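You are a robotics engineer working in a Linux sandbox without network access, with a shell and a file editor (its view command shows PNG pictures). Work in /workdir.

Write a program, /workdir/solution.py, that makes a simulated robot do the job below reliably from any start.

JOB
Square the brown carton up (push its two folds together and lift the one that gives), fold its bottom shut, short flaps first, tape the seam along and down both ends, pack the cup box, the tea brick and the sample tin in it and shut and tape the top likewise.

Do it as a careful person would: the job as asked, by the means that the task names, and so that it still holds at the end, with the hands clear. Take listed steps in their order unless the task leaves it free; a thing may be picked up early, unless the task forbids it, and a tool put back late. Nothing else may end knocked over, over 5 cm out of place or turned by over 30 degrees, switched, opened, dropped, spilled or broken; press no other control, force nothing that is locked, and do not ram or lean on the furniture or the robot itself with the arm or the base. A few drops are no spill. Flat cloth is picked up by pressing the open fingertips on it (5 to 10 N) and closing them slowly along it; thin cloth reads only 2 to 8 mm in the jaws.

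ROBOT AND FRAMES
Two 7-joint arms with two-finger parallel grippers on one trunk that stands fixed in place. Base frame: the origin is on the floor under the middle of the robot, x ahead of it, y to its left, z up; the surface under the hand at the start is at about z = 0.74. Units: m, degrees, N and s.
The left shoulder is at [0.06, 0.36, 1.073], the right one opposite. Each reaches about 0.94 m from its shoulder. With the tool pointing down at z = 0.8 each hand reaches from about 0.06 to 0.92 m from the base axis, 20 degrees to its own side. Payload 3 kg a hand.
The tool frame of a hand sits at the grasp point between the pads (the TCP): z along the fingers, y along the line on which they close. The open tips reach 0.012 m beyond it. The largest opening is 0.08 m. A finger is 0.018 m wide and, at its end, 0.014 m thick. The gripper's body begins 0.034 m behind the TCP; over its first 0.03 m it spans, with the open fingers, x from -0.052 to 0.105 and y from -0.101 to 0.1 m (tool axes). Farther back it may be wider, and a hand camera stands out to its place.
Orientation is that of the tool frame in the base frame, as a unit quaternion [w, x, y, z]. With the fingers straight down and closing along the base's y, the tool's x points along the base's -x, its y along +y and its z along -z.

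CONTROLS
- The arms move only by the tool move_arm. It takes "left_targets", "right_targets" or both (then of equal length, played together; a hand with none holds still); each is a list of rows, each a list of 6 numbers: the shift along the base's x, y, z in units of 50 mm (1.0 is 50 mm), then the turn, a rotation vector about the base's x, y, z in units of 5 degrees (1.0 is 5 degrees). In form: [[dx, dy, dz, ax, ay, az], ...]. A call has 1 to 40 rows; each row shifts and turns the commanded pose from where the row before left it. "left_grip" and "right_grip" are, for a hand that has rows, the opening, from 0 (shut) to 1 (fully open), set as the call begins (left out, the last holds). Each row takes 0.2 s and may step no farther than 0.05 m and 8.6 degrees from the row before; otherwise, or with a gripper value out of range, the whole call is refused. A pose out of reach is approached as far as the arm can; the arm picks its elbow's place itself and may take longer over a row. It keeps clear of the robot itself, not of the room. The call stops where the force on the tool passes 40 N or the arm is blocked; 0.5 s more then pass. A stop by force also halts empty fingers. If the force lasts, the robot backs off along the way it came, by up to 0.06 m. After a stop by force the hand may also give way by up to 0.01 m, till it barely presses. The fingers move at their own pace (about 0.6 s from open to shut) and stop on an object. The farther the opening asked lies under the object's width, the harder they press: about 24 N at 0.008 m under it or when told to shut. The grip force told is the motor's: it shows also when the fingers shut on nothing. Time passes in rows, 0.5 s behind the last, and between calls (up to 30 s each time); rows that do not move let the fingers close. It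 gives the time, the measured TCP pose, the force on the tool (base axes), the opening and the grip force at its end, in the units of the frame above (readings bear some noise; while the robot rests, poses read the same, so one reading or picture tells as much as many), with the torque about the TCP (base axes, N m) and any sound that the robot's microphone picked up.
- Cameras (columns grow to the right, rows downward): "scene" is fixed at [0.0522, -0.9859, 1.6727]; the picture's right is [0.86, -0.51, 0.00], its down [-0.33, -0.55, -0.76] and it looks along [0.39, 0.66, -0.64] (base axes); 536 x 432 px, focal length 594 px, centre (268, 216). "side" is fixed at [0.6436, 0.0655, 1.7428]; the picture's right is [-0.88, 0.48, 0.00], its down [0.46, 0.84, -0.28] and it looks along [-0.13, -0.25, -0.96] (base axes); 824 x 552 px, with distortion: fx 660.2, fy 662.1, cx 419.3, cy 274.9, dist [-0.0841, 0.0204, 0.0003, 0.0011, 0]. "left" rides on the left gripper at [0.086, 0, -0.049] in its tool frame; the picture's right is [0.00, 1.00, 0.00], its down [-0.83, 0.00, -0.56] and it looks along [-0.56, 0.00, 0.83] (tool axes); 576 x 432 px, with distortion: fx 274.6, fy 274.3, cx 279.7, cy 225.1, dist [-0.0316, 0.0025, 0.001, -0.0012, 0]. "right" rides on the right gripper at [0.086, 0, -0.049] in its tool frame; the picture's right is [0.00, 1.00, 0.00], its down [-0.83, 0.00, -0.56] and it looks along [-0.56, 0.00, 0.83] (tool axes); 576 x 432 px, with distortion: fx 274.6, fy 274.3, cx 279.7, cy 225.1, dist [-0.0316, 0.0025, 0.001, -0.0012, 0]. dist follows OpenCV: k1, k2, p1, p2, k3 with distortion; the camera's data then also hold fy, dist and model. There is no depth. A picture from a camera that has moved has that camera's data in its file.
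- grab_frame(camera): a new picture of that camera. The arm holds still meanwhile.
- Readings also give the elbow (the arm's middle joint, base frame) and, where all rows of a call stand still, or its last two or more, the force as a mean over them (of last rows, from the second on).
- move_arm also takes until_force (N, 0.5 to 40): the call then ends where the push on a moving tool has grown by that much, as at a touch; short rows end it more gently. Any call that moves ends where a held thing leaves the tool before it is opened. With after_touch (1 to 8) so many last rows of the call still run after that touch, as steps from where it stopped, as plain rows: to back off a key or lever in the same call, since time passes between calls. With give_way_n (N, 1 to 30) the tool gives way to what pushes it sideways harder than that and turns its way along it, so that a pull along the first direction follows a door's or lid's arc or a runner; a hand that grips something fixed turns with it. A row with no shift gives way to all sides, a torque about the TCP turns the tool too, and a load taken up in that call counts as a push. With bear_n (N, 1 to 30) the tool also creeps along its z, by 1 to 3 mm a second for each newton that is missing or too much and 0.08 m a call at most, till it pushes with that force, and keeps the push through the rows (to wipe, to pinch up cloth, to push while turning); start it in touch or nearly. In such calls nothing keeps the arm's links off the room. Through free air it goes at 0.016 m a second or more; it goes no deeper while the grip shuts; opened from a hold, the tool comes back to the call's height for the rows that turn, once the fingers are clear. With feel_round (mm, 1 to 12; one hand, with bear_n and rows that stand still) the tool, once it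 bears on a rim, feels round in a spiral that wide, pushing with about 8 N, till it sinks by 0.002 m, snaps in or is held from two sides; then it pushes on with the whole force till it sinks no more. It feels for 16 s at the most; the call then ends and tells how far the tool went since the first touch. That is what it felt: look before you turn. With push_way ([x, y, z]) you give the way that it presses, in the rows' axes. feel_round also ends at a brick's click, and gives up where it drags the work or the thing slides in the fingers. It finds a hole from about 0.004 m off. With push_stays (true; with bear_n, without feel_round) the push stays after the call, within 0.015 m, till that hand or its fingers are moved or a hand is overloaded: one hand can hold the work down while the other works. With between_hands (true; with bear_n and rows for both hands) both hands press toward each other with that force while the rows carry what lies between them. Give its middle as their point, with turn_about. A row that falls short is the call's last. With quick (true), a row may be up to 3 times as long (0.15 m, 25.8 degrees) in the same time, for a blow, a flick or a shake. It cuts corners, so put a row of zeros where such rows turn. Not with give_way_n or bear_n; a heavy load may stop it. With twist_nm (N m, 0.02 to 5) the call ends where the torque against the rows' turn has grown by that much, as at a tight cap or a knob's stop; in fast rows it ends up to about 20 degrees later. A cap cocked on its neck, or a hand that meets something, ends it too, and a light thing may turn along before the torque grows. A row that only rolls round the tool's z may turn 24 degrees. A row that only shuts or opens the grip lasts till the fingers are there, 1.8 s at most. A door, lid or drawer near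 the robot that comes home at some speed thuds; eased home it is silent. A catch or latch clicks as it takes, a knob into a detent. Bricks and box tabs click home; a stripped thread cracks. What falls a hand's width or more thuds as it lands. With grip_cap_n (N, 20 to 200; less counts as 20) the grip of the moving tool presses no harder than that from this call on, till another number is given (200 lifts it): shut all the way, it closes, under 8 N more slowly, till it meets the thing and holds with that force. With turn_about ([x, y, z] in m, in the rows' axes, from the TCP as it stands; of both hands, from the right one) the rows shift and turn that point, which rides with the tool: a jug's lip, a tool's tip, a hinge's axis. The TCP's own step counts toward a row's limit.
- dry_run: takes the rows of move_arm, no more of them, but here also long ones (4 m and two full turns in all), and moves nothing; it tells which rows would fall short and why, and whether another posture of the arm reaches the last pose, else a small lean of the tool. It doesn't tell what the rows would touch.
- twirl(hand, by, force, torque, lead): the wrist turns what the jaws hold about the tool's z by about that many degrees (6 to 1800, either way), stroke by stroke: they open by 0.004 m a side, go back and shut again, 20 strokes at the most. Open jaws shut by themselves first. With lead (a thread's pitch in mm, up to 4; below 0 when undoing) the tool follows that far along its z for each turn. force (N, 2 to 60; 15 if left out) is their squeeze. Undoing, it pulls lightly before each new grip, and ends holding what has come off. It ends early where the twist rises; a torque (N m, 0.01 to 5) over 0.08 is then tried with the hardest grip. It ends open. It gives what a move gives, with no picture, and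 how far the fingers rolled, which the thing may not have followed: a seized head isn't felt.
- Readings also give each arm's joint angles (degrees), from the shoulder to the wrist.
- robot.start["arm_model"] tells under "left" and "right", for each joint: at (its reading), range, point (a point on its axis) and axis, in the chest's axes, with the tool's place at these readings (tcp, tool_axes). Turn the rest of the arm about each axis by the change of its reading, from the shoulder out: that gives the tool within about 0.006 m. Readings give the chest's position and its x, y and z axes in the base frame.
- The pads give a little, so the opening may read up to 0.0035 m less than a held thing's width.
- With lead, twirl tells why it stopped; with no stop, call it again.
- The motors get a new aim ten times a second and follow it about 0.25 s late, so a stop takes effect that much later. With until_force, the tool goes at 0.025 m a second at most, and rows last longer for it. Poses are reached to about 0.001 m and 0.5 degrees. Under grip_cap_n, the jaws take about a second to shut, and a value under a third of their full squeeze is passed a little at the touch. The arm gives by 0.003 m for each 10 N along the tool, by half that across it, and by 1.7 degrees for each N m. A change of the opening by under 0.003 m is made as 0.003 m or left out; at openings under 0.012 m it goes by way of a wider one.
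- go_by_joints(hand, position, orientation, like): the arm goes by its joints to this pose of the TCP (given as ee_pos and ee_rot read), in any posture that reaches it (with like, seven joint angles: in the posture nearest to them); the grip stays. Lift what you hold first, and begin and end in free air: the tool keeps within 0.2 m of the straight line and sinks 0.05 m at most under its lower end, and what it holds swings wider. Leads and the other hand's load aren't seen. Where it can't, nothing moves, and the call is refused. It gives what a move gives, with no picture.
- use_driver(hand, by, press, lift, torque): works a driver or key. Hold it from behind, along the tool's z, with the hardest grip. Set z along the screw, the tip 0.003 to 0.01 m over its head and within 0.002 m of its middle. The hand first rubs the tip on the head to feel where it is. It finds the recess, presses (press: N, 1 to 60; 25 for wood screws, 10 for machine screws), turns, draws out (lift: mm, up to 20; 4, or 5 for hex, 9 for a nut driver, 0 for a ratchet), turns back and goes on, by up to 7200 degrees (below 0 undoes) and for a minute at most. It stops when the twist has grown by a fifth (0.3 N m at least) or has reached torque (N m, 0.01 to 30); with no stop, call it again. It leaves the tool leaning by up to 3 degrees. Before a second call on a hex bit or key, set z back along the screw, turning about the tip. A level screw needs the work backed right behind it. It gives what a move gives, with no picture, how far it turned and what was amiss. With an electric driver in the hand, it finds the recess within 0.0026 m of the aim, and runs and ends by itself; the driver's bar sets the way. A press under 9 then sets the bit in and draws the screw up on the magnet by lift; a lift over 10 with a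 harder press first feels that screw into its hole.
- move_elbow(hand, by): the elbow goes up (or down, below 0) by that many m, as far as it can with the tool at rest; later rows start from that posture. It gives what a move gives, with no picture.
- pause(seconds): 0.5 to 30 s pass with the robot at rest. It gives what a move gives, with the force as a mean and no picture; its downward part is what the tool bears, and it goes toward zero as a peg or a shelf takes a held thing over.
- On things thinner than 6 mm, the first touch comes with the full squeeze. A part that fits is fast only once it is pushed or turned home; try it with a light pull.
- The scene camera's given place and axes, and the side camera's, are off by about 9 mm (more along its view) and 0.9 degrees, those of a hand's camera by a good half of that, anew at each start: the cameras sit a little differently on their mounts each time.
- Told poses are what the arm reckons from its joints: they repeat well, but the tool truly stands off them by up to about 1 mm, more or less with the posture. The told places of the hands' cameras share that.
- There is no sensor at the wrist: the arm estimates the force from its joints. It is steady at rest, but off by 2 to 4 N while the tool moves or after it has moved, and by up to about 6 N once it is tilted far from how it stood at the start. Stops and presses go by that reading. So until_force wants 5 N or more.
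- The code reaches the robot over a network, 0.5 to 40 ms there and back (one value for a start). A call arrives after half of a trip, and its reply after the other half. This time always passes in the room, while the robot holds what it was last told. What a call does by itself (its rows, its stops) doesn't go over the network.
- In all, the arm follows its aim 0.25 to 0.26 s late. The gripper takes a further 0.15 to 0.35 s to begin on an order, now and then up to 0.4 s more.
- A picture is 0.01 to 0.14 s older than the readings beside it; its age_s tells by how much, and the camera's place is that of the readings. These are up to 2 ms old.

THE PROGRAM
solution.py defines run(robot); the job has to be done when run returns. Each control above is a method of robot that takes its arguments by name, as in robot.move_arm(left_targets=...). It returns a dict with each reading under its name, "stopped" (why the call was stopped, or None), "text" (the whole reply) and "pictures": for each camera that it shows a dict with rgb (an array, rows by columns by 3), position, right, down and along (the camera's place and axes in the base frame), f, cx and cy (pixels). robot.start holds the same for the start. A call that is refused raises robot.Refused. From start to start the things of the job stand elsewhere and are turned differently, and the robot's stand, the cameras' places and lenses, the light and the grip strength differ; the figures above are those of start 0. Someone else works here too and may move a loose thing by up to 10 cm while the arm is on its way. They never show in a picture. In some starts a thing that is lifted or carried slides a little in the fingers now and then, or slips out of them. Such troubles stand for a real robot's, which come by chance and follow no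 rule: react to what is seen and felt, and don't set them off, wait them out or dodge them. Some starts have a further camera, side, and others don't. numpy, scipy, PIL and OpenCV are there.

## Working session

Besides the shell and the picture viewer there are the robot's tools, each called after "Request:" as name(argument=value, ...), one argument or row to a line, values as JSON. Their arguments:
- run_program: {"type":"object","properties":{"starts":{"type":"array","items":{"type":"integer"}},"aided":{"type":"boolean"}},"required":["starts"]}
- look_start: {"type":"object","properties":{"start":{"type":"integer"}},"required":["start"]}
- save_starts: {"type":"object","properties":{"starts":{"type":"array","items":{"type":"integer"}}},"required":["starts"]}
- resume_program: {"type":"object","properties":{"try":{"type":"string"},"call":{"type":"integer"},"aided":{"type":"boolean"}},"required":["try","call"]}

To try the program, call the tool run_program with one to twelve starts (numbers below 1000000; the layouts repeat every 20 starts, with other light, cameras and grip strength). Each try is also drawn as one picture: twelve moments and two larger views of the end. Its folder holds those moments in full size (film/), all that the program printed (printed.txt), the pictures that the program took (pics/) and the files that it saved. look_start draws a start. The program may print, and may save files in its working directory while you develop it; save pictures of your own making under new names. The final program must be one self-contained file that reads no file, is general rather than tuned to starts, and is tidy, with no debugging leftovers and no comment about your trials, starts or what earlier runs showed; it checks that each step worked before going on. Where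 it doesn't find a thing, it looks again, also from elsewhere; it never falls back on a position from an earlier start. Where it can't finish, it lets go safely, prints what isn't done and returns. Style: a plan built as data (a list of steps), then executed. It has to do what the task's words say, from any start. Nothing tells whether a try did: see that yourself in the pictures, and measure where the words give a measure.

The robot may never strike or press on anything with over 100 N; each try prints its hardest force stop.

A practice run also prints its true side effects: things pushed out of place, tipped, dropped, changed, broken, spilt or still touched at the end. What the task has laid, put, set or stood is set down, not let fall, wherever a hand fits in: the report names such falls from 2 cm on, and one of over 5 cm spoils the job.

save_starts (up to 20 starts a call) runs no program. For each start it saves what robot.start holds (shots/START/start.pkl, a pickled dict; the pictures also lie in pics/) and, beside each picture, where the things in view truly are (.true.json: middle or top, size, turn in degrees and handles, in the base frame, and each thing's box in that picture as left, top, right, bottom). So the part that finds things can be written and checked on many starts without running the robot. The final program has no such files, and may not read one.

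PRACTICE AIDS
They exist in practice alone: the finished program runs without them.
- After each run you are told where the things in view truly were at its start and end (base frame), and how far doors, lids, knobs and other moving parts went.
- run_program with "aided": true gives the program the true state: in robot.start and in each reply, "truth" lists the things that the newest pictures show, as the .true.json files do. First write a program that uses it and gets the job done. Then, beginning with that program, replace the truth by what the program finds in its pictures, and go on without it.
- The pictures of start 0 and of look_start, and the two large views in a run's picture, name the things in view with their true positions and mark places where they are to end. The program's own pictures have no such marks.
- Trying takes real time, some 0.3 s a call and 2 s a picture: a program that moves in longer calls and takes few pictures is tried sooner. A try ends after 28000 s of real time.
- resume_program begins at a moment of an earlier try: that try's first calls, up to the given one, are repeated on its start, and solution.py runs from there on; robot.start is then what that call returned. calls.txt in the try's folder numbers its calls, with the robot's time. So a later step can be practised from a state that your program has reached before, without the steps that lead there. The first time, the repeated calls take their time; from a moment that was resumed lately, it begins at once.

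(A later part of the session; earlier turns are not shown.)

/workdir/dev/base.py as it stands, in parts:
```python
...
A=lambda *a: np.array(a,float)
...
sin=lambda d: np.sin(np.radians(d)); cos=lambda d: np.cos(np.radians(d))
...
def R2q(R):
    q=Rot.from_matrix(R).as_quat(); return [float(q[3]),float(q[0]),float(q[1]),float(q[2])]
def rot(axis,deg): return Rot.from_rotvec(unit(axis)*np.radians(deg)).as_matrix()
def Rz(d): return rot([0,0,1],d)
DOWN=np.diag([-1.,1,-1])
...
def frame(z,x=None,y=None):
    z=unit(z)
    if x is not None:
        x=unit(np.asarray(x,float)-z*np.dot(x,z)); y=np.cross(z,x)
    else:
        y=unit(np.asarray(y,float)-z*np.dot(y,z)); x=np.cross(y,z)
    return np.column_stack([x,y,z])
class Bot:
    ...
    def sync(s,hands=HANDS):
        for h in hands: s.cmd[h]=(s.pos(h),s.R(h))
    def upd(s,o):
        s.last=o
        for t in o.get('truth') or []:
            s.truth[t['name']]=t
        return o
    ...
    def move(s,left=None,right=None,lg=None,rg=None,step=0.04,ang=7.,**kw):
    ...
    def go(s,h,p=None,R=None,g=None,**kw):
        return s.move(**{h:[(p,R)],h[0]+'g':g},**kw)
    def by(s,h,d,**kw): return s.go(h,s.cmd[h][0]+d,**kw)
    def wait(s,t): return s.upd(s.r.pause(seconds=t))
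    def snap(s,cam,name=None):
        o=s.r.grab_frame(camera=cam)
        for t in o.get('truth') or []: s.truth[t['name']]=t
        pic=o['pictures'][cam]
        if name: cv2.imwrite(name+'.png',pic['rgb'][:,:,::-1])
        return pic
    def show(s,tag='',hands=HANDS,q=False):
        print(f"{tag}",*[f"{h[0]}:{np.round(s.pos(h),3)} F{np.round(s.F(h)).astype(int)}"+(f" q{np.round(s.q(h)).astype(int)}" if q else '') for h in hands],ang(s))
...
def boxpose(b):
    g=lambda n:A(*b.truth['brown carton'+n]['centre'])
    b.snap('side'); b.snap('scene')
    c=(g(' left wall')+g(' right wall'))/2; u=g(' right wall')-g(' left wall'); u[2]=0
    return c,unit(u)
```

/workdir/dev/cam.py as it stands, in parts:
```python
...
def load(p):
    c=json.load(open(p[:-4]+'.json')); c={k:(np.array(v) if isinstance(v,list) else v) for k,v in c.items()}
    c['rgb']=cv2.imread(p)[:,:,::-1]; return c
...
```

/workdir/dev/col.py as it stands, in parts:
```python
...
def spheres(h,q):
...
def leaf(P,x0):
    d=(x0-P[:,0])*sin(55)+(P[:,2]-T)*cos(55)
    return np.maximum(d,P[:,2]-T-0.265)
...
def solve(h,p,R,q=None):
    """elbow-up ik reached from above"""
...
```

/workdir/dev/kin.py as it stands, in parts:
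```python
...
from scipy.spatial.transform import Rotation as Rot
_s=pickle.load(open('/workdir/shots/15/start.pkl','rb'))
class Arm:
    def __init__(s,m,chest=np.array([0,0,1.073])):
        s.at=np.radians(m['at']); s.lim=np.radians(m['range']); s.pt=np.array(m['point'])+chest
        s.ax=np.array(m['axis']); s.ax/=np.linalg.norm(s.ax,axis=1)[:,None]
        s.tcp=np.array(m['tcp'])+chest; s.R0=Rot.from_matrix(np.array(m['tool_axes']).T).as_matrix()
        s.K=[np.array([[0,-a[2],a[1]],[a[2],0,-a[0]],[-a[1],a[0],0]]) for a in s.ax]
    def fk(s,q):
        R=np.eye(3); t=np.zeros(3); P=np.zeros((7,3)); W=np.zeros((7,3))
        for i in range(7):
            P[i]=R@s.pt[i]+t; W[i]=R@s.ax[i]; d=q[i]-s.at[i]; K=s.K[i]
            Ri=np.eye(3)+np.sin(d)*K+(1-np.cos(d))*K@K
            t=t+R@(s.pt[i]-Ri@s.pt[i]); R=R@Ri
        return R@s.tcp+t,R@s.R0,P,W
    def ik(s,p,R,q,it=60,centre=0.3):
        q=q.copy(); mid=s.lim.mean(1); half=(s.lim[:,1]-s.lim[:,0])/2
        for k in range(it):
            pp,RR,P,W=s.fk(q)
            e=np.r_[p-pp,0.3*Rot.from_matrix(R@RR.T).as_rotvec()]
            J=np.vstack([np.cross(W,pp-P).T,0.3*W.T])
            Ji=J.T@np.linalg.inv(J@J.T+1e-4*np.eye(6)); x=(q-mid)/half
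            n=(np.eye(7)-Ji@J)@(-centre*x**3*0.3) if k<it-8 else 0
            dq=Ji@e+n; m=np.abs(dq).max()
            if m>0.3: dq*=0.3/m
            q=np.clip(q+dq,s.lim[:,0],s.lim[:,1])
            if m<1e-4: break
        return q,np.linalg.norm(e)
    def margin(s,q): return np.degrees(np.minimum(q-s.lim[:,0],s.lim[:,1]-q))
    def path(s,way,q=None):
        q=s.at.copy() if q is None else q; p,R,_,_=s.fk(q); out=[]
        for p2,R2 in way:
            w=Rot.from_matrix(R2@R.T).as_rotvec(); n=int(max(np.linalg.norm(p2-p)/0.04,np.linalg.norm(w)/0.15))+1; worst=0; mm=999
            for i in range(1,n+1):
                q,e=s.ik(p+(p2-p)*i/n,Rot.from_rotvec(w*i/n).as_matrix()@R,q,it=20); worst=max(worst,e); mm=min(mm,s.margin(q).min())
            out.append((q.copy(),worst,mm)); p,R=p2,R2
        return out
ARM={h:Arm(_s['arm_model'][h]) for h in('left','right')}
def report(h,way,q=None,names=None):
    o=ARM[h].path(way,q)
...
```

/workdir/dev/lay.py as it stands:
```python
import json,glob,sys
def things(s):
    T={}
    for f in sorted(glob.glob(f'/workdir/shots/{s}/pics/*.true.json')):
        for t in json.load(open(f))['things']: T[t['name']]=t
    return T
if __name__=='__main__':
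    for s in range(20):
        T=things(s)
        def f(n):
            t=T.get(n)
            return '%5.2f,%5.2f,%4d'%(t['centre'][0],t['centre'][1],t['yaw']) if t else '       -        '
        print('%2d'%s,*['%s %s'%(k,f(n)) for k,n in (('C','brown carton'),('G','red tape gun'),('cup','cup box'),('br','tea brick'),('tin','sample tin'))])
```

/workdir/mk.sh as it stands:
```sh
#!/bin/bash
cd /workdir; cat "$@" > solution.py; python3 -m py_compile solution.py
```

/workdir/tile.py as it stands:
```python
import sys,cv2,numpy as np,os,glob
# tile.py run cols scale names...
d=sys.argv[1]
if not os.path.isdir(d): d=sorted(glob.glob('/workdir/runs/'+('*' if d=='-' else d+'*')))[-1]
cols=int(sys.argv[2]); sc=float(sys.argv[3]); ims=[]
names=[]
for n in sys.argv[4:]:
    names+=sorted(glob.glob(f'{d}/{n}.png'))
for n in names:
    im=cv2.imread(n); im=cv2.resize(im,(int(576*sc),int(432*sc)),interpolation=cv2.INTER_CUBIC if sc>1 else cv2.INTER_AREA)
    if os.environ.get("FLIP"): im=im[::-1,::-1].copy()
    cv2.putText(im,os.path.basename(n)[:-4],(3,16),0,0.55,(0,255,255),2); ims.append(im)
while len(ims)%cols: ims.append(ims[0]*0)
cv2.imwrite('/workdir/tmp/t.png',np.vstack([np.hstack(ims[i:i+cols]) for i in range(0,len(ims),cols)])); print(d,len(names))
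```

View /workdir/start0/pics/000_side.png

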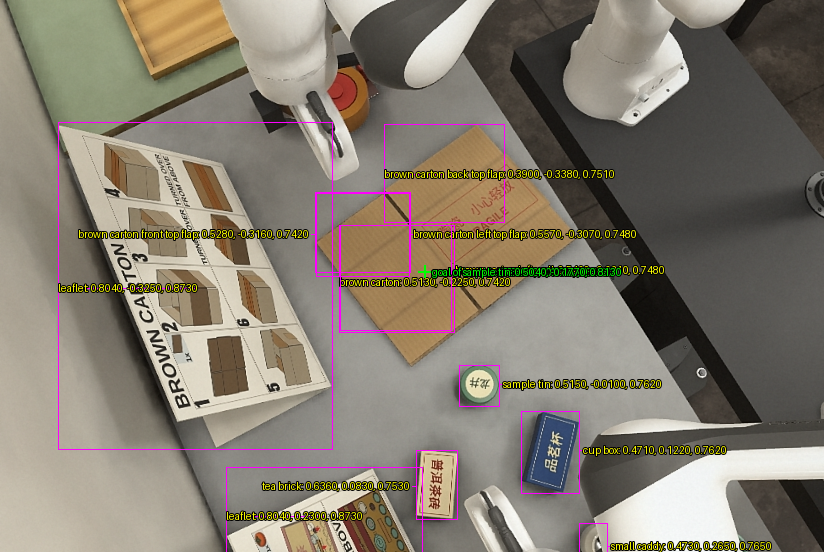

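```bash
cd /workdir; ls runs; tail -5 runs/027*/calls.txt | cut -c1-200; tail -12 runs/027*/printed.txt | cut -c1-250; ls runs/027*; cat tmp/last.sh; python3 - <<E
import sys; sys.path.insert(0,'dev')
from lay import things
T=things(15)
for k,t in T.items(): print(k,{a:v for a,v in t.items() if a not in('box','name')})
E
```

```text
002_start0
003_start0
004_start15
005_start15
006_start15
007_start15
008_start15
009_start15
010_start15
011_start15
012_start15
013_start8
014_start8
015_start15
016_start15
017_start15
018_start15
019_start15
020_start15
021_start15
022_start15
023_start15
024_start15
025_start15
026_start15
027_start15
028_start15
165 243.8 s move_arm
166 245.0 s move_arm
167 246.8 s move_arm
168 252.4 s move_arm
169 252.4 s grab_frame
-0.112 -0.050 r:[ 0.235 -0.012  0.984] F[-1  1 -2] bbf=90.2 fbf=90.4 lbf=90.5 rbf=90.9 rw=87.2 | c[0.502, -0.075, 0.866] y1.0 t90
psi 35 r:[ 0.256 -0.01   1.009] F[ 1  0 -3] bbf=90.1 fbf=90.4 lbf=90.5 rbf=90.9 rw=87.2 | c[0.501, -0.075, 0.866] y1.0 t90
0.0218 [("right joints allow a turn about the tool's z of", [250.0, -170.0]), ('heard', 'snap, rip')]
psi 45 r:[ 0.281 -0.01   1.03 ] F[-3  1 -3] bbf=90.1 fbf=90.4 lbf=90.5 rbf=90.9 rw=87.2 | c[0.502, -0.075, 0.866] y1.0 t90
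0.0218 [("right joints allow a turn about the tool's z of", [240.0, -180.0])]
psi 55 r:[ 0.308 -0.008  1.046] F[-4  1 -2] bbf=90.1 fbf=90.4 lbf=90.5 rbf=90.9 rw=87.2 | c[0.502, -0.075, 0.866] y2.0 t90
0.0222 [("right joints allow a turn about the tool's z of", [220.0, -200.0]), ('heard', 'snap')]
psi 65 r:[ 0.338 -0.007  1.061] F[-10   0   9] bbf=90.1 btf=1.1 fbf=90.4 lbf=90.5 rbf=90.9 rw=87.3 | c[0.502, -0.074, 0.866] y2.0 t90
0.0226 [("right joints allow a turn about the tool's z of", [120.0, -210.0])]
away l:[ 0.572 -0.002  0.938] F[ 0 -1 10] r:[ 0.299 -0.009  1.053] F[ 2  1 -2] bbf=90.1 btf=1 fbf=90.4 lbf=90.5 rbf=90.9 rw=87.3 | c[0.502, -0.074, 0.866] y2.0 t90
away l:[ 0.572 -0.002  0.938] F[ 2 -2  9] r:[ 0.299 -0.01   1.153] F[ 0  1 -1] bbf=90.1 fbf=90.4 lbf=90.5 rbf=90.9 rw=87.3 | c[0.502, -0.075, 0.866] y2.0 t90
  OFF left 0.017 14 [  -6.  -46.   85.  174. -148.   47.   42.]
a1.png
b35.png
b45.png
b55.png
b65.png
c0.png
c1.png
calls.txt
d0.png
film
film.png
pics
printed.txt
solution.py
cd /workdir; d=$(ls -d runs/* | tail -1); echo $d; tail -1 $d/calls.txt
brown carton {'centre': [0.5, 0.002, 0.742], 'size': [0.2, 0.111, 0.004], 'yaw': -93.0, 'tilt': 0, 'foot_top_z': [0.74, 0.743]}
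cup box {'centre': [0.567, 0.316, 0.762], 'size': [0.1, 0.054, 0.044], 'yaw': -6.0, 'tilt': 0, 'foot_top_z': [0.74, 0.784]}
brown carton inside {'top': [0.451, 0.004, 0.813], 'size': [0.188, 0.128], 'yaw': -93.0}
tea brick {'centre': [0.655, 0.188, 0.753], 'size': [0.09, 0.052, 0.026], 'yaw': 141.0, 'tilt': 0, 'foot_top_z': [0.74, 0.766]}
sample tin {'centre': [0.442, 0.283, 0.762], 'size': [0.055, 0.055, 0.044], 'yaw': 162.0, 'tilt': 0, 'foot_top_z': [0.74, 0.784]}
small caddy {'centre': [0.523, 0.415, 0.765], 'size': [0.055, 0.055, 0.05], 'yaw': 90.0, 'tilt': 0, 'foot_top_z': [0.74, 0.79]}
clay lid rest {'centre': [0.37, 0.425, 0.753], 'size': [0.034, 0.034, 0.026], 'yaw': 90.0, 'tilt': 0, 'foot_top_z': [0.74, 0.766]}
celadon cup {'centre': [0.445, 0.47, 0.755], 'size': [0.051, 0.051, 0.029], 'yaw': 90.0, 'tilt': 0, 'foot_top_z': [0.74, 0.769]}
celadon strainer {'centre': [0.605, 0.445, 0.752], 'size': [0.059, 0.059, 0.024], 'yaw': 90.0, 'tilt': 0, 'foot_top_z': [0.74, 0.764]}
brown carton back bottom flap {'centre': [0.401, -0.133, 0.751], 'handles': [[0.372, -0.164, 0.751]], 'moves': 'turns', 'axis': [-0.06, -1.0, 0.0], 'pivot': [0.437, -0.135, 0.751], 'now': 0.0, 'shut_open': [90.0, 0.0]}
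caddy stopper {'centre': [0.523, 0.49, 0.751], 'size': [0.041, 0.041, 0.022], 'yaw': 90.0, 'tilt': 0, 'foot_top_z': [0.74, 0.762]}
brown carton front bottom flap {'centre': [0.409, 0.007, 0.742], 'handles': [[0.384, 0.041, 0.742]], 'moves': 'turns', 'axis': [0.06, 1.0, 0.0], 'pivot': [0.445, 0.005, 0.742], 'now': 0.0, 'shut_open': [90.0, 0.0]}
brown carton left bottom flap {'centre': [0.415, 0.037, 0.748], 'handles': [[0.386, 0.016, 0.749]], 'moves': 'turns', 'axis': [-0.06, -1.0, 0.03], 'pivot': [0.45, 0.035, 0.748], 'now': 0.0, 'shut_open': [90.0, 0.0]}
brown carton back wall {'centre': [0.492, -0.138, 0.751], 'moves': 'turns', 'axis': [-1.0, 0.06, 0.0], 'pivot': [0.487, -0.238, 0.749], 'now': 178.0, 'shut_open': [90.0, 0.0]}
brown carton right bottom flap {'centre': [0.403, -0.163, 0.744], 'handles': [[0.377, -0.139, 0.743]], 'moves': 'turns', 'axis': [0.06, 1.0, -0.03], 'pivot': [0.439, -0.165, 0.744], 'now': -0.0, 'shut_open': [90.0, 0.0]}
brown carton left wall {'centre': [0.502, 0.032, 0.748], 'moves': 'turns', 'axis': [-1.0, 0.06, 0.0], 'pivot': [0.498, -0.038, 0.749], 'now': 2.0, 'shut_open': [90.0, 0.0]}
```

```bash
cd /workdir; cat > tmp/k3.py <<'E'
for f in('base','kin','col'): exec(open(f'/workdir/dev/{f}.py').read())
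import itertools
def ev(h,C,lam,a0,half,con,H0,H1,lx):
    n=Y*(1 if h=='left' else -1); d=Z*cos(a0)-X*sin(a0)
    zt=-(n*sin(lam)+d*cos(lam)); R=frame(zt,x=n)
    q=None; out=[]
    for a in range(0,91,15):
        Q=rot(Y,a); c=A(C[0],C[1],T+H1*sin(a)+H0*cos(a)); p=c+Q@(n*(half+0.014)+con); RR=Q@R
        q,e=solve(h,p,RR,q); B=BODY@RR.T+p; S=spheres(h,q)
        out.append((e,ARM[h].margin(q).min(),np.degrees(q[5]),B[:,2].min()-T,(S[:,2]-S[:,3]).min()-T,min(leaf(B,lx).min(),(leaf(S,lx)-S[:,3]).min()),abs(np.degrees(q[4]))))
    o=np.array(out); return np.r_[o[:,0].max(),o[:,1:6].min(0),o[:,6].max()]
for nm,H0,H1,half,cons in(('roll2',0.1255,0.104,0.0735,[A(0.0,0,0.015)]),('roll3',0.104,0.0575,0.0735,[A(-0.02,0,0.0),A(-0.02,0,0.04)])):
  for con in cons:
    for lam,a0 in itertools.product((35,45,55),(15,35,45,55,70)):
        r=np.array([ev(h,C,lam,a0,half,con,H0,H1,C[0]+0.2) for h,C in(('left',A(0.44,-0.15)),('left',A(0.47,0)),('left',A(0.47,0.15)),('left',A(0.56,0)))])
        if r[:,0].max()<0.003: print(nm,con,lam,a0,'marg',r[:,1].round(),'q6',r[:,2].round(),'q5',r[:,6].round(),'floor %.3f arm %.3f leaf %.3f'%tuple(r[:,3:6].min(0)))
E
time python3 tmp/k3.py
```

```text
roll2 [0.    0.    0.015] 35 15 marg [43. 31. 21. 40.] q6 [10. 21. 31. 23.] q5 [107.  99.  84.  84.] floor 0.011 arm 0.088 leaf 0.028
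roll2 [0.    0.    0.015] 35 35 marg [23. 21.  8. 32.] q6 [13.  6. 30.  5.] q5 [141. 143. 119. 132.] floor 0.031 arm 0.132 leaf 0.082
roll2 [0.    0.    0.015] 35 55 marg [2. 0. 7. 7.] q6 [ 4. 39.  4. 42.] q5 [162. 164. 157. 157.] floor 0.061 arm 0.130 leaf 0.110
roll2 [0.    0.    0.015] 45 15 marg [43. 30. 22. 44.] q6 [23. 33. 43. 34.] q5 [118. 104.  85.  92.] floor 0.009 arm 0.083 leaf 0.046
roll2 [0.    0.    0.015] 45 35 marg [16. 20. 11. 27.] q6 [28.  3. 42.  6.] q5 [148. 144. 109. 129.] floor 0.027 arm 0.121 leaf 0.085
roll2 [0.    0.    0.015] 55 15 marg [41. 29. 24. 44.] q6 [35. 46. 55. 46.] q5 [123. 105.  84.  96.] floor 0.007 arm 0.077 leaf 0.067
roll2 [0.    0.    0.015] 55 35 marg [13. 11. 12. 18.] q6 [37. 45. 55. 47.] q5 [144. 124. 100. 116.] floor 0.023 arm 0.108 leaf 0.088
roll3 [-0.02  0.    0.  ] 35 15 marg [43. 30. 20. 39.] q6 [15. 22. 31. 23.] q5 [120. 111.  93.  94.] floor -0.015 arm 0.062 leaf 0.025
roll3 [-0.02  0.    0.  ] 45 15 marg [36. 29. 21. 43.] q6 [24. 34. 43. 35.] q5 [128. 112.  92.  99.] floor -0.017 arm 0.057 leaf 0.043
roll3 [-0.02  0.    0.  ] 55 15 marg [33. 28. 23. 42.] q6 [36. 47. 54. 47.] q5 [129. 111.  88. 101.] floor -0.019 arm 0.051 leaf 0.064
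roll3 [-0.02  0.    0.  ] 55 35 marg [12.  6. 14. 13.] q6 [43. 49. -5. 49.] q5 [150. 129.  47. 121.] floor -0.003 arm 0.081 leaf 0.085
roll3 [-0.02  0.    0.04] 35 15 marg [42. 28. 18. 31.] q6 [10. 20. 31. 23.] q5 [110. 101.  84.  87.] floor -0.015 arm 0.062 leaf -0.008
roll3 [-0.02  0.    0.04] 35 35 marg [23. 19.  8. 30.] q6 [12.  7. 30.  3.] q5 [141. 145. 120. 134.] floor 0.005 arm 0.105 leaf 0.047
roll3 [-0.02  0.    0.04] 45 15 marg [41. 27. 19. 37.] q6 [21. 32. 43. 34.] q5 [122. 106.  85.  94.] floor -0.017 arm 0.057 leaf 0.010
roll3 [-0.02  0.    0.04] 55 15 marg [38. 26. 20. 41.] q6 [35. 45. 55. 46.] q5 [125. 107.  85.  98.] floor -0.019 arm 0.051 leaf 0.031
roll3 [-0.02  0.    0.04] 55 35 marg [11.  9. 11. 17.] q6 [37. 44. 55. 47.] q5 [147. 126. 100. 117.] floor -0.003 arm 0.081 leaf 0.053
real	0m22.887s
user	0m21.445s
sys	0m0.143s
```

```bash
cd /workdir
sed -n 96,116p runs/024*/calls.txt | cut -c1-160; cat runs/024*/printed.txt | tail -5 | cut -c1-250; ls runs/024*/pics | head -40; grep -l "tape gun" runs/024*/pics/*.true.json | head -3
```

```text
96 140.6 s move_arm
97 140.7 s grab_frame
98 140.7 s grab_frame
99 142.1 s move_arm
100 143.2 s move_arm
101 144.9 s move_arm
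102 146.4 s pause
103 147.6 s move_arm
104 150.1 s pause
105 152.7 s pause
106 155.2 s pause
107 157.7 s pause
108 158.5 s move_arm
109 159.2 s move_arm
110 160.0 s move_arm
111 160.7 s move_arm
112 161.4 s move_arm
113 162.2 s move_arm
up 159.2 [ 0.5257 -0.3734  0.9079] [0.572, -0.356, 0.908] -1.0 1 0.0218 32.8 -5.1 [-0.19, 0.22, -0.01]
up 160.0 [ 0.5269 -0.3733  0.9475] [0.573, -0.357, 0.948] -1.0 1 0.0218 33.3 -5.6 [-0.35, 0.18, 0.07]
up 160.7 [ 0.526  -0.3735  0.9876] [0.572, -0.357, 0.988] -1.0 1 0.0218 33.2 -5.9 [-0.25, 0.23, 0.07]
up 161.4 [ 0.5268 -0.3738  1.0281] [0.573, -0.357, 1.028] -1.0 1 0.0218 33.4 -5.5 [-0.17, 0.1, 0.18]
up 162.2 [ 0.5258 -0.3734  1.0681] [0.572, -0.357, 1.068] -1.0 1 0.0218 32.9 -5.3 [-0.11, 0.15, 0.07]
121_side.json
121_side.png
123_right.json
123_right.png
124_side.json
124_side.pnggrep: runs/024*/pics/*.true.json: No such file or directory
```

```bash
cd /workdir; cat >> dev/prim.py <<'E'
def roll(b,c,w,half,H0,H1,con,s,lam=42,a0=12,dx=0):
    """quarter turn about w (points left); s=+1: top goes away from the robot"""
    f=np.cross(w,Z); a0=a0 if s>0 else a0-90
    d=Z*cos(a0)-f*sin(a0)
    def pose(sg,gap,a=0,lift=0,ah=None):
        n=w*sg; R=frame(-(n*sin(lam)+d*cos(lam)),x=n); Q=rot(w,s*a)
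        C=A(c[0],c[1],T+H1*sin(a)+H0*cos(a)+lift)+f*dx*a/90
        return C+Q@(n*(half+0.014+gap)+f*con[0]+Z*con[1]),rot(w,s*(a if ah is None else ah))@R
    def both(*w_,**kw): return b.move(left=[pose(1,*k) for k in w_],right=[pose(-1,*k) for k in w_],**kw)
    both((0.04,0,0.14,30 if s>0 else 60),lg=0.5,rg=0.5); b.show('up',q=True)
    both((0.03,0,0.05,0),(0.02,0)); b.show('pre',q=True)
    both((-0.004,0),step=0.005); b.show('clamp')
    both(*[(-0.004,a,0.012) for a in range(0,91,6)]); b.show('rolled',q=True)
    both((-0.004,90,-0.001),step=0.004); b.show('down')
    both((0.02,90),step=0.01); both((0.04,90,0.14)); b.show('free')
E
cat > dev/e17.py <<'E'
def run(robot):
    b=Bot(robot)
    b.go('left',A(0.45,0.3,1.15),frame(-Z,x=Y),g=1); b.show('l',q=True)
    p=A(0.526,-0.3735,0.769); R=Rz(-1)@DOWN
    b.go('right',A(0.4,-0.3,1.15)); b.go('right',p+Z*0.3,R); b.go('right',p+Z*0.02); b.go('right',p-Z*0.005,until_force=5,step=0.002); b.show('set')
    b.go('right',g=0.6); b.wait(0.6); b.by('right',Z*0.25); b.go('right',None,frame(-Z,x=-Y))
    c,u=boxpose(b); b.show('gun',q=True)
    if u[0]<0: u=-u
    w=np.cross(Z,u)
    roll(b,c,w,0.0735,0.092,0.104,(-0.005,0.048),-1)
    b.snap('side','a0'); b.snap('scene','a1'); b.show('r2')
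    roll(b,c,w,0.0735,0.104,0.092,(-0.012,0.035),-1)
    b.snap('side','a2'); b.snap('scene','a3'); b.show('r3')
    for k,t in b.truth.items():
        if 'carton' in k: print(k[13:],{a:v for a,v in t.items() if a in('centre','pivot','top')})
E
./mk.sh dev/base.py dev/prim.py dev/e17.py; ls runs/027*/ >/dev/null; echo ok
```

```text
ok
```

Request:
resume_program(
  try="027_start15",
  call=169,
  aided=true,
)

```text
start 15: the program ran to its end; ended at 309 s after 30 calls; force stops 0; side effects: none; picture: runs/029_start15/film.png
truly, at the start (base frame, m): brown carton middle [0.5, 0.002, 0.742], turned -93.0 degrees; cup box middle [0.567, 0.316, 0.762], turned -6.0 degrees; brown carton inside top [0.451, 0.004, 0.813], turned -93.0 degrees; tea brick middle [0.655, 0.188, 0.753], turned 141.0 degrees; sample tin middle [0.442, 0.283, 0.762], turned 162.0 degrees; small caddy middle [0.523, 0.415, 0.765], turned 90.0 degrees; clay lid rest middle [0.37, 0.425, 0.753], turned 90.0 degrees; celadon cup middle [0.445, 0.47, 0.755], turned 90.0 degrees; celadon strainer middle [0.605, 0.445, 0.752], turned 90.0 degrees; brown carton back bottom flap middle [0.401, -0.133, 0.751], turned to 0.0 degrees (shut 90.0, open 0.0); caddy stopper middle [0.523, 0.49, 0.751], turned 90.0 degrees; brown carton front bottom flap middle [0.409, 0.007, 0.742], turned to 0.0 degrees (shut 90.0, open 0.0); brown carton left bottom flap middle [0.415, 0.037, 0.748], turned to 0.0 degrees (shut 90.0, open 0.0); brown carton back wall middle [0.492, -0.138, 0.751], turned to 178.0 degrees (shut 90.0, open 0.0); brown carton right bottom flap middle [0.403, -0.163, 0.744], turned to -0.0 degrees (shut 90.0, open 0.0); brown carton left wall middle [0.502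, 0.032, 0.748], turned to 2.0 degrees (shut 90.0, open 0.0)
truly, at the end (base frame, m): brown carton middle [0.493, -0.073, 0.866], turned 1.0 degrees; cup box middle [0.567, 0.316, 0.762], turned -6.0 degrees; brown carton inside top [0.492, -0.001, 0.916], turned 1.0 degrees; tea brick middle [0.655, 0.188, 0.753], turned 141.0 degrees; sample tin middle [0.442, 0.283, 0.762], turned 162.0 degrees; brown carton front bottom flap middle [0.493, -0.037, 0.922], turned to 90.3 degrees (shut 90.0, open 0.0); brown carton back bottom flap middle [0.498, 0.035, 0.922], turned to 90.1 degrees (shut 90.0, open 0.0); brown carton back wall middle [0.497, 0.071, 0.866], turned to 92.8 degrees (shut 90.0, open 0.0); brown carton left bottom flap middle [0.429, -0.004, 0.918], turned to 90.5 degrees (shut 90.0, open 0.0); brown carton right bottom flap middle [0.561, 0.002, 0.918], turned to 90.7 degrees (shut 90.0, open 0.0); brown carton left wall middle [0.393, -0.003, 0.866], turned to 87.2 degrees (shut 90.0, open 0.0); brown carton front top flap middle [0.493, -0.073, 0.775], turned to -0.2 degrees (shut 90.0, open 0.0); brown carton back top flap middle [0.497, 0.071, 0.775], turned to 0.1 degrees (shut 90.0, open 0.0); brown carton right wall middle [0.597, 0.001, 0.866], turned to 87.2 degrees (shut 90.0, open 0.0); brown carton left top flap middle [0.393, -0.003, 0.779], turned to -0.0 degrees (shut 90.0, open 0.0); brown carton right top flap middle [0.597, 0.001, 0.779], turned to -0.0 degrees (shut 90.0, open 0.0)
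truly, parts that move: brown carton back bottom flap turns from 90 (shut) to 0 (open) degrees: 0 at the start, 0 to 90.2 on the way, 90.1 at the end; brown carton front bottom flap turns from 90 (shut) to 0 (open) degrees: 0 at the start, 0 to 90.4 on the way, 90.3 at the end; brown carton left bottom flap turns from 90 (shut) to 0 (open) degrees: 0 at the start, 0 to 90.5 on the way, 90.5 at the end; brown carton back wall turns from 90 (shut) to 0 (open) degrees: 178 at the start, 92.7 to 178 on the way, 92.8 at the end; brown carton right bottom flap turns from 90 (shut) to 0 (open) degrees: -0 at the start, -0 to 90.9 on the way, 90.7 at the end; brown carton left wall turns from 90 (shut) to 0 (open) degrees: 2 at the start, 2 to 87.3 on the way, 87.2 at the end; brown carton right wall turns from 90 (shut) to 0 (open) degrees: 87.2 at the start, 87.2 to 87.3 on the way, 87.2 at the end; brown carton back top flap turns from 90 (shut) to 0 (open) degrees: 0.3 at the start, -2.4 to 1.1 on the way, 0.1 at the end
0] r:[ 0.471 -0.13   0.995] F[-1  0  2] q[ 99 -55 -85 149 -29  30 -54] bbf=90.1 btf=-1.4 fbf=90.3 lbf=90.5 rbf=90.7 rw=87.2 | c[0.491, -0.075, 0.866] y-1.0 t90
  OFF left 0.114 81 [ -51.   34.   71.  121. -163.  -33.   90.]
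  OFF right 0.113 72 [102. -57. -86. 147. -26.  34. -53.]
pre l:[0.46  0.123 0.988] F[-2  0  1] q[ -51   34   71  121 -163  -33   90] r:[ 0.473 -0.129  0.989] F[-1  1  2] q[102 -57 -86 147 -26  34 -53] bbf=90.1 btf=-1.4 fbf=90.3 lbf=90.5 rbf=90.7 rw=87.2 | c[0.491, -0.075, 0.866] y-1.0 t90
  OFF left 0.118 80 [ -50.   33.   70.  122. -163.  -33.   90.]
  OFF right 0.115 69 [103. -57. -88. 145. -24.  37. -53.]
clamp l:[0.459 0.122 0.986] F[-2  0  2] r:[ 0.474 -0.128  0.985] F[-1  0  2] bbf=90.1 btf=-1.4 fbf=90.3 lbf=90.5 rbf=90.7 rw=87.2 | c[0.491, -0.075, 0.866] y-1.0 t90
  OFF left 0.157 10 [ -49.   34.   69.  121. -163.  -33.   91.]
  OFF right 0.150 27 [106. -58. -90. 142. -21.  40. -52.]
rolled l:[0.459 0.121 0.984] F[-2  0  1] q[ -49   34   69  121 -163  -33   91] r:[ 0.475 -0.124  0.978] F[1 1 2] q[106 -58 -90 142 -21  40 -52] bbf=90.1 btf=-1.4 fbf=90.3 lbf=90.5 rbf=90.7 rw=87.2 | c[0.491, -0.075, 0.866] y-1.0 t90
down l:[0.464 0.087 0.823] F[-2 10  6] r:[ 0.471 -0.09   0.82 ] F[ 0 -9  8] bbf=90.1 fbf=90.3 lbf=90.5 rbf=90.7 rw=87.2 | c[0.494, -0.073, 0.866] y1.0 t90
free l:[0.462 0.127 0.961] F[-4  0  2] r:[ 0.471 -0.129  0.959] F[1 0 1] bbf=90.1 fbf=90.3 lbf=90.5 rbf=90.7 rw=87.2 | c[0.493, -0.073, 0.866] y1.0 t90
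r3 l:[0.462 0.127 0.961] F[-4  0  2] r:[ 0.471 -0.129  0.959] F[1 0 1] bbf=90.1 fbf=90.3 lbf=90.5 rbf=90.7 rw=87.2 | c[0.493, -0.073, 0.866] y1.0 t90
 {'centre': [0.493, -0.073, 0.866]}
inside {'top': [0.492, -0.001, 0.916]}
left wall {'centre': [0.393, -0.003, 0.866], 'pivot': [0.397, 0.067, 0.866]}
left bottom flap {'centre': [0.429, -0.004, 0.918], 'pivot': [0.393, -0.003, 0.918]}
back bottom flap {'centre': [0.498, 0.035, 0.922], 'pivot': [0.497, 0.071, 0.922]}
back wall {'centre': [0.497, 0.071, 0.866], 'pivot': [0.597, 0.071, 0.866]}
left top flap {'centre': [0.393, -0.003, 0.779], 'pivot': [0.393, -0.003, 0.815]}
front bottom flap {'centre': [0.493, -0.037, 0.922], 'pivot': [0.493, -0.073, 0.922]}
back top flap {'centre': [0.497, 0.071, 0.775], 'pivot': [0.497, 0.071, 0.811]}
right bottom flap {'centre': [0.561, 0.002, 0.918], 'pivot': [0.597, 0.001, 0.918]}
front top flap {'centre': [0.5, -0.073, 0.775], 'pivot': [0.5, -0.074, 0.811]}
right wall {'centre': [0.597, 0.001, 0.866], 'pivot': [0.593, -0.069, 0.866]}
```

```bash
cd /workdir; cut -c1-170 runs/029*/printed.txt | head -24
```

```text
  OFF left 0.300 125 [  -3.  -47.   76.  173. -150.   38.   44.]
l l:[0.331 0.099 0.963] F[-7  1  5] q[  -3  -47   76  173 -150   38   44] r:[ 0.298 -0.11   1.252] F[ 1  2 -1] q[ 59 -69 -26 166  76  38  46] bbf=90.1 btf=1 fbf=90.4 lbf=
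set l:[0.331 0.098 0.963] F[-8  1  5] r:[ 0.526 -0.373  0.768] F[-1  0 -3] bbf=90.1 btf=1 fbf=90.4 lbf=90.5 rbf=90.9 | c[0.5, -0.074, 0.866] y1.0 t90
gun l:[0.331 0.098 0.963] F[-8  1  5] q[  -2  -47   76  173 -150   38   44] r:[ 0.527 -0.373  1.018] F[-1 -1  0] q[ 78 -39 -73 135 -42  65 -60] bbf=90.1 btf=1 fbf=90.4 lb
  OFF left 0.056 49 [ -41.   10.   65.  124. -164.  -33.   76.]
  OFF right 0.074 14 [ 97. -50. -82. 134. -21.  58. -54.]
up l:[0.442 0.118 1.001] F[-2 -1  0] q[ -41   10   65  124 -164  -33   76] r:[ 0.507 -0.204  1.019] F[ 0 -1  2] q[ 97 -50 -82 134 -21  58 -54] bbf=90.1 btf=1 fbf=90.4 lbf
  OFF left 0.132 104 [ -40.   10.   64.  124. -164.  -33.   76.]
  OFF right 0.161 62 [100. -50. -84. 133. -18.  60. -53.]
pre l:[0.442 0.117 1.   ] F[-2 -2  2] q[ -40   10   64  124 -164  -33   76] r:[ 0.506 -0.198  1.014] F[0 0 2] q[100 -50 -84 133 -18  60 -53] bbf=90.1 btf=1 fbf=90.4 lbf=9
  OFF left 0.078 81 [ -24.   27.   48.  120. -162.  -33.   89.]
clamp l:[0.436 0.101 0.927] F[-2 -1  1] r:[ 0.5   -0.086  0.881] F[-1  0  3] bbf=90.1 btf=1.1 fbf=90.4 lbf=90.5 rbf=90.8 rw=87.3 | c[0.499, -0.07, 0.866] y1.0 t90
  OFF left 0.079 16 [ -24.   27.   47.  120. -162.  -33.   90.]
  OFF right 0.053 90 [ 136.  -76. -115.  106.    4.   78.  -34.]
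rolled l:[0.436 0.101 0.926] F[-1  0  1] q[ -24   27   47  120 -162  -33   90] r:[ 0.5   -0.086  0.881] F[-1  1  2] q[ 136  -76 -115  106    4   78  -34] bbf=90.1 btf=1.1
down l:[0.452 0.085 0.841] F[-6 12  6] r:[ 0.459 -0.092  0.84 ] F[  5 -13   3] bbf=90.1 btf=-2.4 fbf=90.3 lbf=90.5 rbf=90.8 rw=87.2 | c[0.493, -0.075, 0.867] y0.0 t90
free l:[0.45  0.124 0.978] F[-2 -1  0] r:[ 0.457 -0.13   0.979] F[0 1 3] bbf=90.1 btf=-1.4 fbf=90.3 lbf=90.5 rbf=90.7 rw=87.2 | c[0.491, -0.075, 0.866] y-1.0 t90
r2 l:[0.45  0.124 0.978] F[-2 -1  0] r:[ 0.457 -0.13   0.979] F[0 1 3] bbf=90.1 btf=-1.4 fbf=90.3 lbf=90.5 rbf=90.7 rw=87.2 | c[0.491, -0.075, 0.866] y-1.0 t90
  OFF left 0.040 22 [ -51.   33.   71.  122. -164.  -32.   90.]
  OFF right 0.032 18 [ 99. -55. -85. 149. -29.  30. -54.]
up l:[0.46  0.124 0.99 ] F[-3  1  0] q[ -51   33   71  122 -164  -32   90] r:[ 0.471 -0.13   0.995] F[-1  0  2] q[ 99 -55 -85 149 -29  30 -54] bbf=90.1 btf=-1.4 fbf=90.3 
  OFF left 0.114 81 [ -51.   34.   71.  121. -163.  -33.   90.]
  OFF right 0.113 72 [102. -57. -86. 147. -26.  34. -53.]
pre l:[0.46  0.123 0.988] F[-2  0  1] q[ -51   34   71  121 -163  -33   90] r:[ 0.473 -0.129  0.989] F[-1  1  2] q[102 -57 -86 147 -26  34 -53] bbf=90.1 btf=-1.4 fbf=90.3
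```

```bash
cd /workdir; python3 - <<'E'
s=open('dev/base.py').read()
s=s.replace("    def wait(s,t)","""    def jgo(s,h,p,R,like=None):
        if like is None: like=posture(s,h,p,R)
        o=s.upd(s.r.go_by_joints(hand=h,position=list(map(float,p)),orientation=R2q(R),like=list(map(float,like))))
        s.sync([h])
        if np.abs(s.q(h)-like).max()>10: print('  like',np.round(like),'got',np.round(s.q(h)))
        return o
    def wait(s,t)""")
s+='''
class Arm:
    def __init__(s,m,chest):
        s.at=np.radians(m['at']); s.lim=np.radians(m['range']); s.pt=np.array(m['point'])+chest
        s.ax=np.array(m['axis']); s.ax/=np.linalg.norm(s.ax,axis=1)[:,None]
        s.tcp=np.array(m['tcp'])+chest; s.R0=Rot.from_matrix(np.array(m['tool_axes']).T).as_matrix()
        s.K=[np.array([[0,-a[2],a[1]],[a[2],0,-a[0]],[-a[1],a[0],0]]) for a in s.ax]
    def fk(s,q):
        R=np.eye(3); t=np.zeros(3); P=np.zeros((7,3)); W=np.zeros((7,3))
        for i in range(7):
            P[i]=R@s.pt[i]+t; W[i]=R@s.ax[i]; d=q[i]-s.at[i]; K=s.K[i]
            Ri=np.eye(3)+np.sin(d)*K+(1-np.cos(d))*K@K
            t=t+R@(s.pt[i]-Ri@s.pt[i]); R=R@Ri
        return R@s.tcp+t,R@s.R0,P,W
    def ik(s,p,R,q,it=60,centre=0.3):
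        q=q.copy(); mid=s.lim.mean(1); half=(s.lim[:,1]-s.lim[:,0])/2
        for k in range(it):
            pp,RR,P,W=s.fk(q)
            e=np.r_[p-pp,0.3*Rot.from_matrix(R@RR.T).as_rotvec()]
            J=np.vstack([np.cross(W,pp-P).T,0.3*W.T])
            Ji=J.T@np.linalg.inv(J@J.T+1e-4*np.eye(6)); x=(q-mid)/half
            n=(np.eye(7)-Ji@J)@(-centre*x**3*0.3) if k<it-8 else 0
            dq=Ji@e+n; m=np.abs(dq).max()
            if m>0.3: dq*=0.3/m
            q=np.clip(q+dq,s.lim[:,0],s.lim[:,1])
            if m<1e-4: break
        return q,np.linalg.norm(e)
    def margin(s,q): return np.degrees(np.minimum(q-s.lim[:,0],s.lim[:,1]-q))
def posture(b,h,p,R):
    arm=Arm(b.r.start['arm_model'][h],A(0,0,1.073)) if 'arm_model' in b.r.start else Arm(MODEL[h],A(0,0,1.073))
    best=None; sg=1 if h=='right' else -1; az=np.degrees(np.arctan2(sg*p[1]+0.36,p[0]-0.06))
    for q7 in(-150,-45,60):
        q,e=arm.ik(p,R,np.radians([az,10,0,115,0,55,q7]),it=40)
        sc=e*1000-min(arm.margin(q).min(),50)+0.1*abs(np.degrees(q[2]))+0.1*abs(np.degrees(q[4]))
        if best is None or sc<best[0]: best=(sc,q,e)
    return np.degrees(best[1])
'''
import pickle
m=pickle.load(open('shots/15/start.pkl','rb'))['arm_model']
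print(m)
s+='MODEL=%r\n'%({h:m[h] for h in('left','right')},)
open('dev/base.py','w').write(s)
s=open('dev/prim.py').read()
s=s.replace("    both((0.04,0,0.14,30 if s>0 else 60),lg=0.5,rg=0.5); b.show('up',q=True)\n    both((0.03,0,0.05,0),(0.02,0));","    for h,sg in(('left',1),('right',-1)): b.jgo(h,*pose(sg,0.07,0,0.17))\n    b.show('up',q=True)\n    both((0.03,0,0.05),(0.02,0),lg=0.5,rg=0.5);")
open('dev/prim.py','w').write(s)
s=open('dev/e17.py').read()
s=s.replace("b.go('left',A(0.45,0.3,1.15),frame(-Z,x=Y),g=1)","b.by('left',A(0.02,0.08,0.1)); b.jgo('left',A(0.45,0.3,1.15),frame(-Z,x=Y))")
s=s.replace("b.go('right',None,frame(-Z,x=-Y))","b.jgo('right',A(0.45,-0.3,1.15),frame(-Z,x=-Y))")
open('dev/e17.py','w').write(s)
E
./mk.sh dev/base.py dev/prim.py dev/e17.py
```

```text
{'left': {'at': [3.37, -14.92, 4.57, 145.79, 1.55, 49.09, 6.81], 'range': [[-164.0, 164.0], [-99.0, 99.0], [-164.0, 164.0], [6.0, 174.0], [-164.0, 164.0], [-33.0, 179.0], [-209.0, 119.0]], 'point': [[0.06, 0.36, 0.0], [0.06, 0.36, 0.0], [-0.0212, 0.3648, 0.3053], [0.0577, 0.3535, 0.3265], [0.3993, 0.3107, 0.1374], [0.3993, 0.3107, 0.1374], [0.4866, 0.3004, 0.0304]], 'axis': [[0.0, 0.0, -1.0], [0.0588, 0.9983, 0.0], [0.2571, -0.0151, -0.9663], [0.1355, 0.9906, 0.0205], [-0.7505, 0.0891, 0.6548], [0.118, 0.993, 0.0001], [0.0, -0.0001, 1.0]], 'slides': [False, False, False, False, False, False, False], 'tcp': [0.4866, 0.3004, -0.0696], 'tool_axes': [[-1.0, -0.0006, 0.0], [-0.0006, 1.0, 0.0001], [0.0, 0.0001, -1.0]]}, 'right': {'at': [35.15, -13.67, 5.98, 135.98, 1.68, 57.63, 40.05], 'range': [[-164.0, 164.0], [-99.0, 99.0], [-164.0, 164.0], [6.0, 174.0], [-164.0, 164.0], [-33.0, 179.0], [-209.0, 119.0]], 'point': [[0.06, -0.36, 0.0], [0.06, -0.36, 0.0], [-0.0011, -0.403, 0.307], [0.0592, -0.3501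, 0.3264], [0.3396, -0.111, 0.1905], [0.3396, -0.111, 0.1905], [0.407, -0.0544, 0.0835]], 'axis': [[0.0, 0.0, 1.0], [-0.5757, 0.8177, 0.0], [-0.1932, -0.136, 0.9717], [-0.6554, 0.7549, -0.0246], [0.6464, 0.5437, -0.5353], [-0.6437, 0.7653, 0.0001], [0.0, 0.0001, -1.0]], 'slides': [False, False, False, False, False, False, False], 'tcp': [0.407, -0.0544, -0.0165], 'tool_axes': [[-1.0, -0.0003, 0.0], [-0.0003, 1.0, 0.0001], [0.0, 0.0001, -1.0]]}}
```

Request:
resume_program(
  try="027_start15",
  call=169,
  aided=true,
)

```text
start 15: the program ran to its end; ended at 311 s after 32 calls; force stops 0; side effects: none; picture: runs/030_start15/film.png
truly, at the start (base frame, m): brown carton middle [0.5, 0.002, 0.742], turned -93.0 degrees; cup box middle [0.567, 0.316, 0.762], turned -6.0 degrees; brown carton inside top [0.451, 0.004, 0.813], turned -93.0 degrees; tea brick middle [0.655, 0.188, 0.753], turned 141.0 degrees; sample tin middle [0.442, 0.283, 0.762], turned 162.0 degrees; small caddy middle [0.523, 0.415, 0.765], turned 90.0 degrees; clay lid rest middle [0.37, 0.425, 0.753], turned 90.0 degrees; celadon cup middle [0.445, 0.47, 0.755], turned 90.0 degrees; celadon strainer middle [0.605, 0.445, 0.752], turned 90.0 degrees; brown carton back bottom flap middle [0.401, -0.133, 0.751], turned to 0.0 degrees (shut 90.0, open 0.0); caddy stopper middle [0.523, 0.49, 0.751], turned 90.0 degrees; brown carton front bottom flap middle [0.409, 0.007, 0.742], turned to 0.0 degrees (shut 90.0, open 0.0); brown carton left bottom flap middle [0.415, 0.037, 0.748], turned to 0.0 degrees (shut 90.0, open 0.0); brown carton back wall middle [0.492, -0.138, 0.751], turned to 178.0 degrees (shut 90.0, open 0.0); brown carton right bottom flap middle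 [0.403, -0.163, 0.744], turned to -0.0 degrees (shut 90.0, open 0.0); brown carton left wall middle [0.502, 0.032, 0.748], turned to 2.0 degrees (shut 90.0, open 0.0)
truly, at the end (base frame, m): brown carton middle [0.506, -0.074, 0.797], turned -179.0 degrees; cup box middle [0.567, 0.316, 0.762], turned -6.0 degrees; brown carton inside top [0.505, -0.002, 0.748], turned -179.0 degrees; tea brick middle [0.655, 0.188, 0.753], turned 141.0 degrees; sample tin middle [0.442, 0.283, 0.762], turned 162.0 degrees; brown carton back top flap middle [0.498, 0.069, 0.889], turned to 0.9 degrees (shut 90.0, open 0.0); brown carton front top flap middle [0.506, -0.074, 0.889], turned to 0.2 degrees (shut 90.0, open 0.0); brown carton right top flap middle [0.4, -0.003, 0.885], turned to -0.0 degrees (shut 90.0, open 0.0); brown carton back wall middle [0.498, 0.069, 0.797], turned to 92.7 degrees (shut 90.0, open 0.0); brown carton left top flap middle [0.603, -0.001, 0.885], turned to 1.3 degrees (shut 90.0, open 0.0); brown carton right wall middle [0.4, -0.003, 0.797], turned to 87.3 degrees (shut 90.0, open 0.0); brown carton back bottom flap middle [0.498, 0.034, 0.742], turned to 90.0 degrees (shut 90.0, open 0.0); brown carton front bottom flap middle [0.505, -0.038, 0.742], turned to 90.3 degrees (shut 90.0, open 0.0); brown carton left wall middle [0.604, -0.001, 0.797], turned to 87.3 degrees (shut 90.0, open 0.0); brown carton right bottom flap middle [0.436, -0.001, 0.746], turned to 90.0 degrees (shut 90.0, open 0.0); brown carton left bottom flap middle [0.568, -0.003, 0.746], turned to 90.0 degrees (shut 90.0, open 0.0)
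truly, parts that move: brown carton back bottom flap turns from 90 (shut) to 0 (open) degrees: 0 at the start, 0 to 90.1 on the way, 90 at the end; brown carton front bottom flap turns from 90 (shut) to 0 (open) degrees: 0 at the start, 0 to 90.4 on the way, 90.3 at the end; brown carton left bottom flap turns from 90 (shut) to 0 (open) degrees: 0 at the start, 0 to 90.5 on the way, 90 at the end; brown carton back wall turns from 90 (shut) to 0 (open) degrees: 178 at the start, 92.7 to 178 on the way, 92.7 at the end; brown carton right bottom flap turns from 90 (shut) to 0 (open) degrees: -0 at the start, -0 to 90.9 on the way, 90 at the end; brown carton left wall turns from 90 (shut) to 0 (open) degrees: 2 at the start, 2 to 87.3 on the way, 87.3 at the end; brown carton left top flap turns from 90 (shut) to 0 (open) degrees: -0 at the start, -0 to 1.4 on the way, 1.3 at the end; brown carton back top flap turns from 90 (shut) to 0 (open) degrees: 1 at the start, 0.9 to 1 on the way, 0.9 at the end
 rbf=90.1 rw=87.3 | c[0.468, -0.074, 0.844] y92.0 t93
r2 l:[0.451 0.125 0.978] F[-3  1  0] r:[ 0.456 -0.131  0.979] F[0 0 2] bbf=90.1 fbf=90.3 lbf=90.1 ltf=1.3 rbf=90.1 rw=87.3 | c[0.468, -0.074, 0.844] y92.0 t93
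up l:[0.487 0.154 1.049] F[-1  1  2] q[  4  20  -1 111  53 114 -61] r:[ 0.493 -0.16   1.049] F[0 1 2] q[  4  22   0 108  51 116 -61] bbf=90.1 fbf=90.3 lbf=90.1 ltf=1.3 rbf=90.1 rw=87.3 | c[0.468, -0.074, 0.844] y92.0 t93
pre l:[0.488 0.106 0.878] F[0 1 3] q[  8  40   2 106  53 101 -70] r:[ 0.492 -0.11   0.879] F[ 0 -1  2] q[  8  42   2 104  52 103 -70] bbf=90.1 fbf=90.3 lbf=90.1 ltf=1.3 rbf=90.1 rw=87.3 | c[0.468, -0.074, 0.844] y92.0 t93
clamp l:[0.49  0.086 0.88 ] F[-2 14  6] r:[ 0.493 -0.092  0.879] F[ -1 -14   5] bbf=90.1 fbf=90.3 lbf=90 ltf=1.3 rbf=90.1 rw=87.3 | c[0.47, -0.076, 0.844] y86.0 t92
rolled l:[0.465 0.085 0.831] F[-4 10  0] q[  19   17   12  140  107   28 -166] r:[ 0.47  -0.092  0.833] F[  1 -10   2] q[  18   16   12  140  103   29 -164] bbf=90 fbf=90.3 lbf=90 ltf=1.3 rbf=90 rw=87.3 | c[0.507, -0.075, 0.81] y-180.0 t91
down l:[0.465 0.085 0.82 ] F[-2  8  5] r:[ 0.47  -0.092  0.82 ] F[ 1 -9  3] bbf=90 fbf=90.3 lbf=90 ltf=1.3 rbf=90 rw=87.3 | c[0.507, -0.075, 0.798] y-179.0 t90
free l:[0.464 0.125 0.959] F[-3 -1  1] r:[ 0.471 -0.13   0.96 ] F[0 1 2] bbf=90 fbf=90.3 lbf=90 ltf=1.3 rbf=90 rw=87.3 | c[0.506, -0.074, 0.797] y-179.0 t90
r3 l:[0.464 0.125 0.959] F[-3 -1  1] r:[ 0.471 -0.13   0.96 ] F[0 1 2] bbf=90 fbf=90.3 lbf=90 ltf=1.3 rbf=90 rw=87.3 | c[0.506, -0.074, 0.797] y-179.0 t90
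 {'centre': [0.506, -0.074, 0.797]}
inside {'top': [0.505, -0.002, 0.748]}
left wall {'centre': [0.604, -0.001, 0.797], 'pivot': [0.598, 0.069, 0.797]}
left bottom flap {'centre': [0.568, -0.003, 0.746], 'pivot': [0.604, -0.001, 0.746]}
back bottom flap {'centre': [0.498, 0.034, 0.742], 'pivot': [0.498, 0.069, 0.742]}
back wall {'centre': [0.498, 0.069, 0.797], 'pivot': [0.398, 0.067, 0.797]}
left top flap {'centre': [0.603, -0.001, 0.885], 'pivot': [0.604, -0.001, 0.849]}
front bottom flap {'centre': [0.505, -0.038, 0.742], 'pivot': [0.506, -0.074, 0.742]}
back top flap {'centre': [0.498, 0.069, 0.889], 'pivot': [0.498, 0.069, 0.853]}
right bottom flap {'centre': [0.436, -0.001, 0.746], 'pivot': [0.4, -0.003, 0.746]}
front top flap {'centre': [0.506, -0.074, 0.889], 'pivot': [0.506, -0.074, 0.853]}
right wall {'centre': [0.4, -0.003, 0.797], 'pivot': [0.406, -0.073, 0.797]}
right top flap {'centre': [0.4, -0.003, 0.885], 'pivot': [0.4, -0.003, 0.849]}
```

```bash
cd /workdir
bash tmp/last.sh; python3 tile.py 030 2 1 a0 a1 a2 a3
```

```text
runs/030_start15
201 310.9 s grab_frame
/workdir/runs/030_start15 4
```

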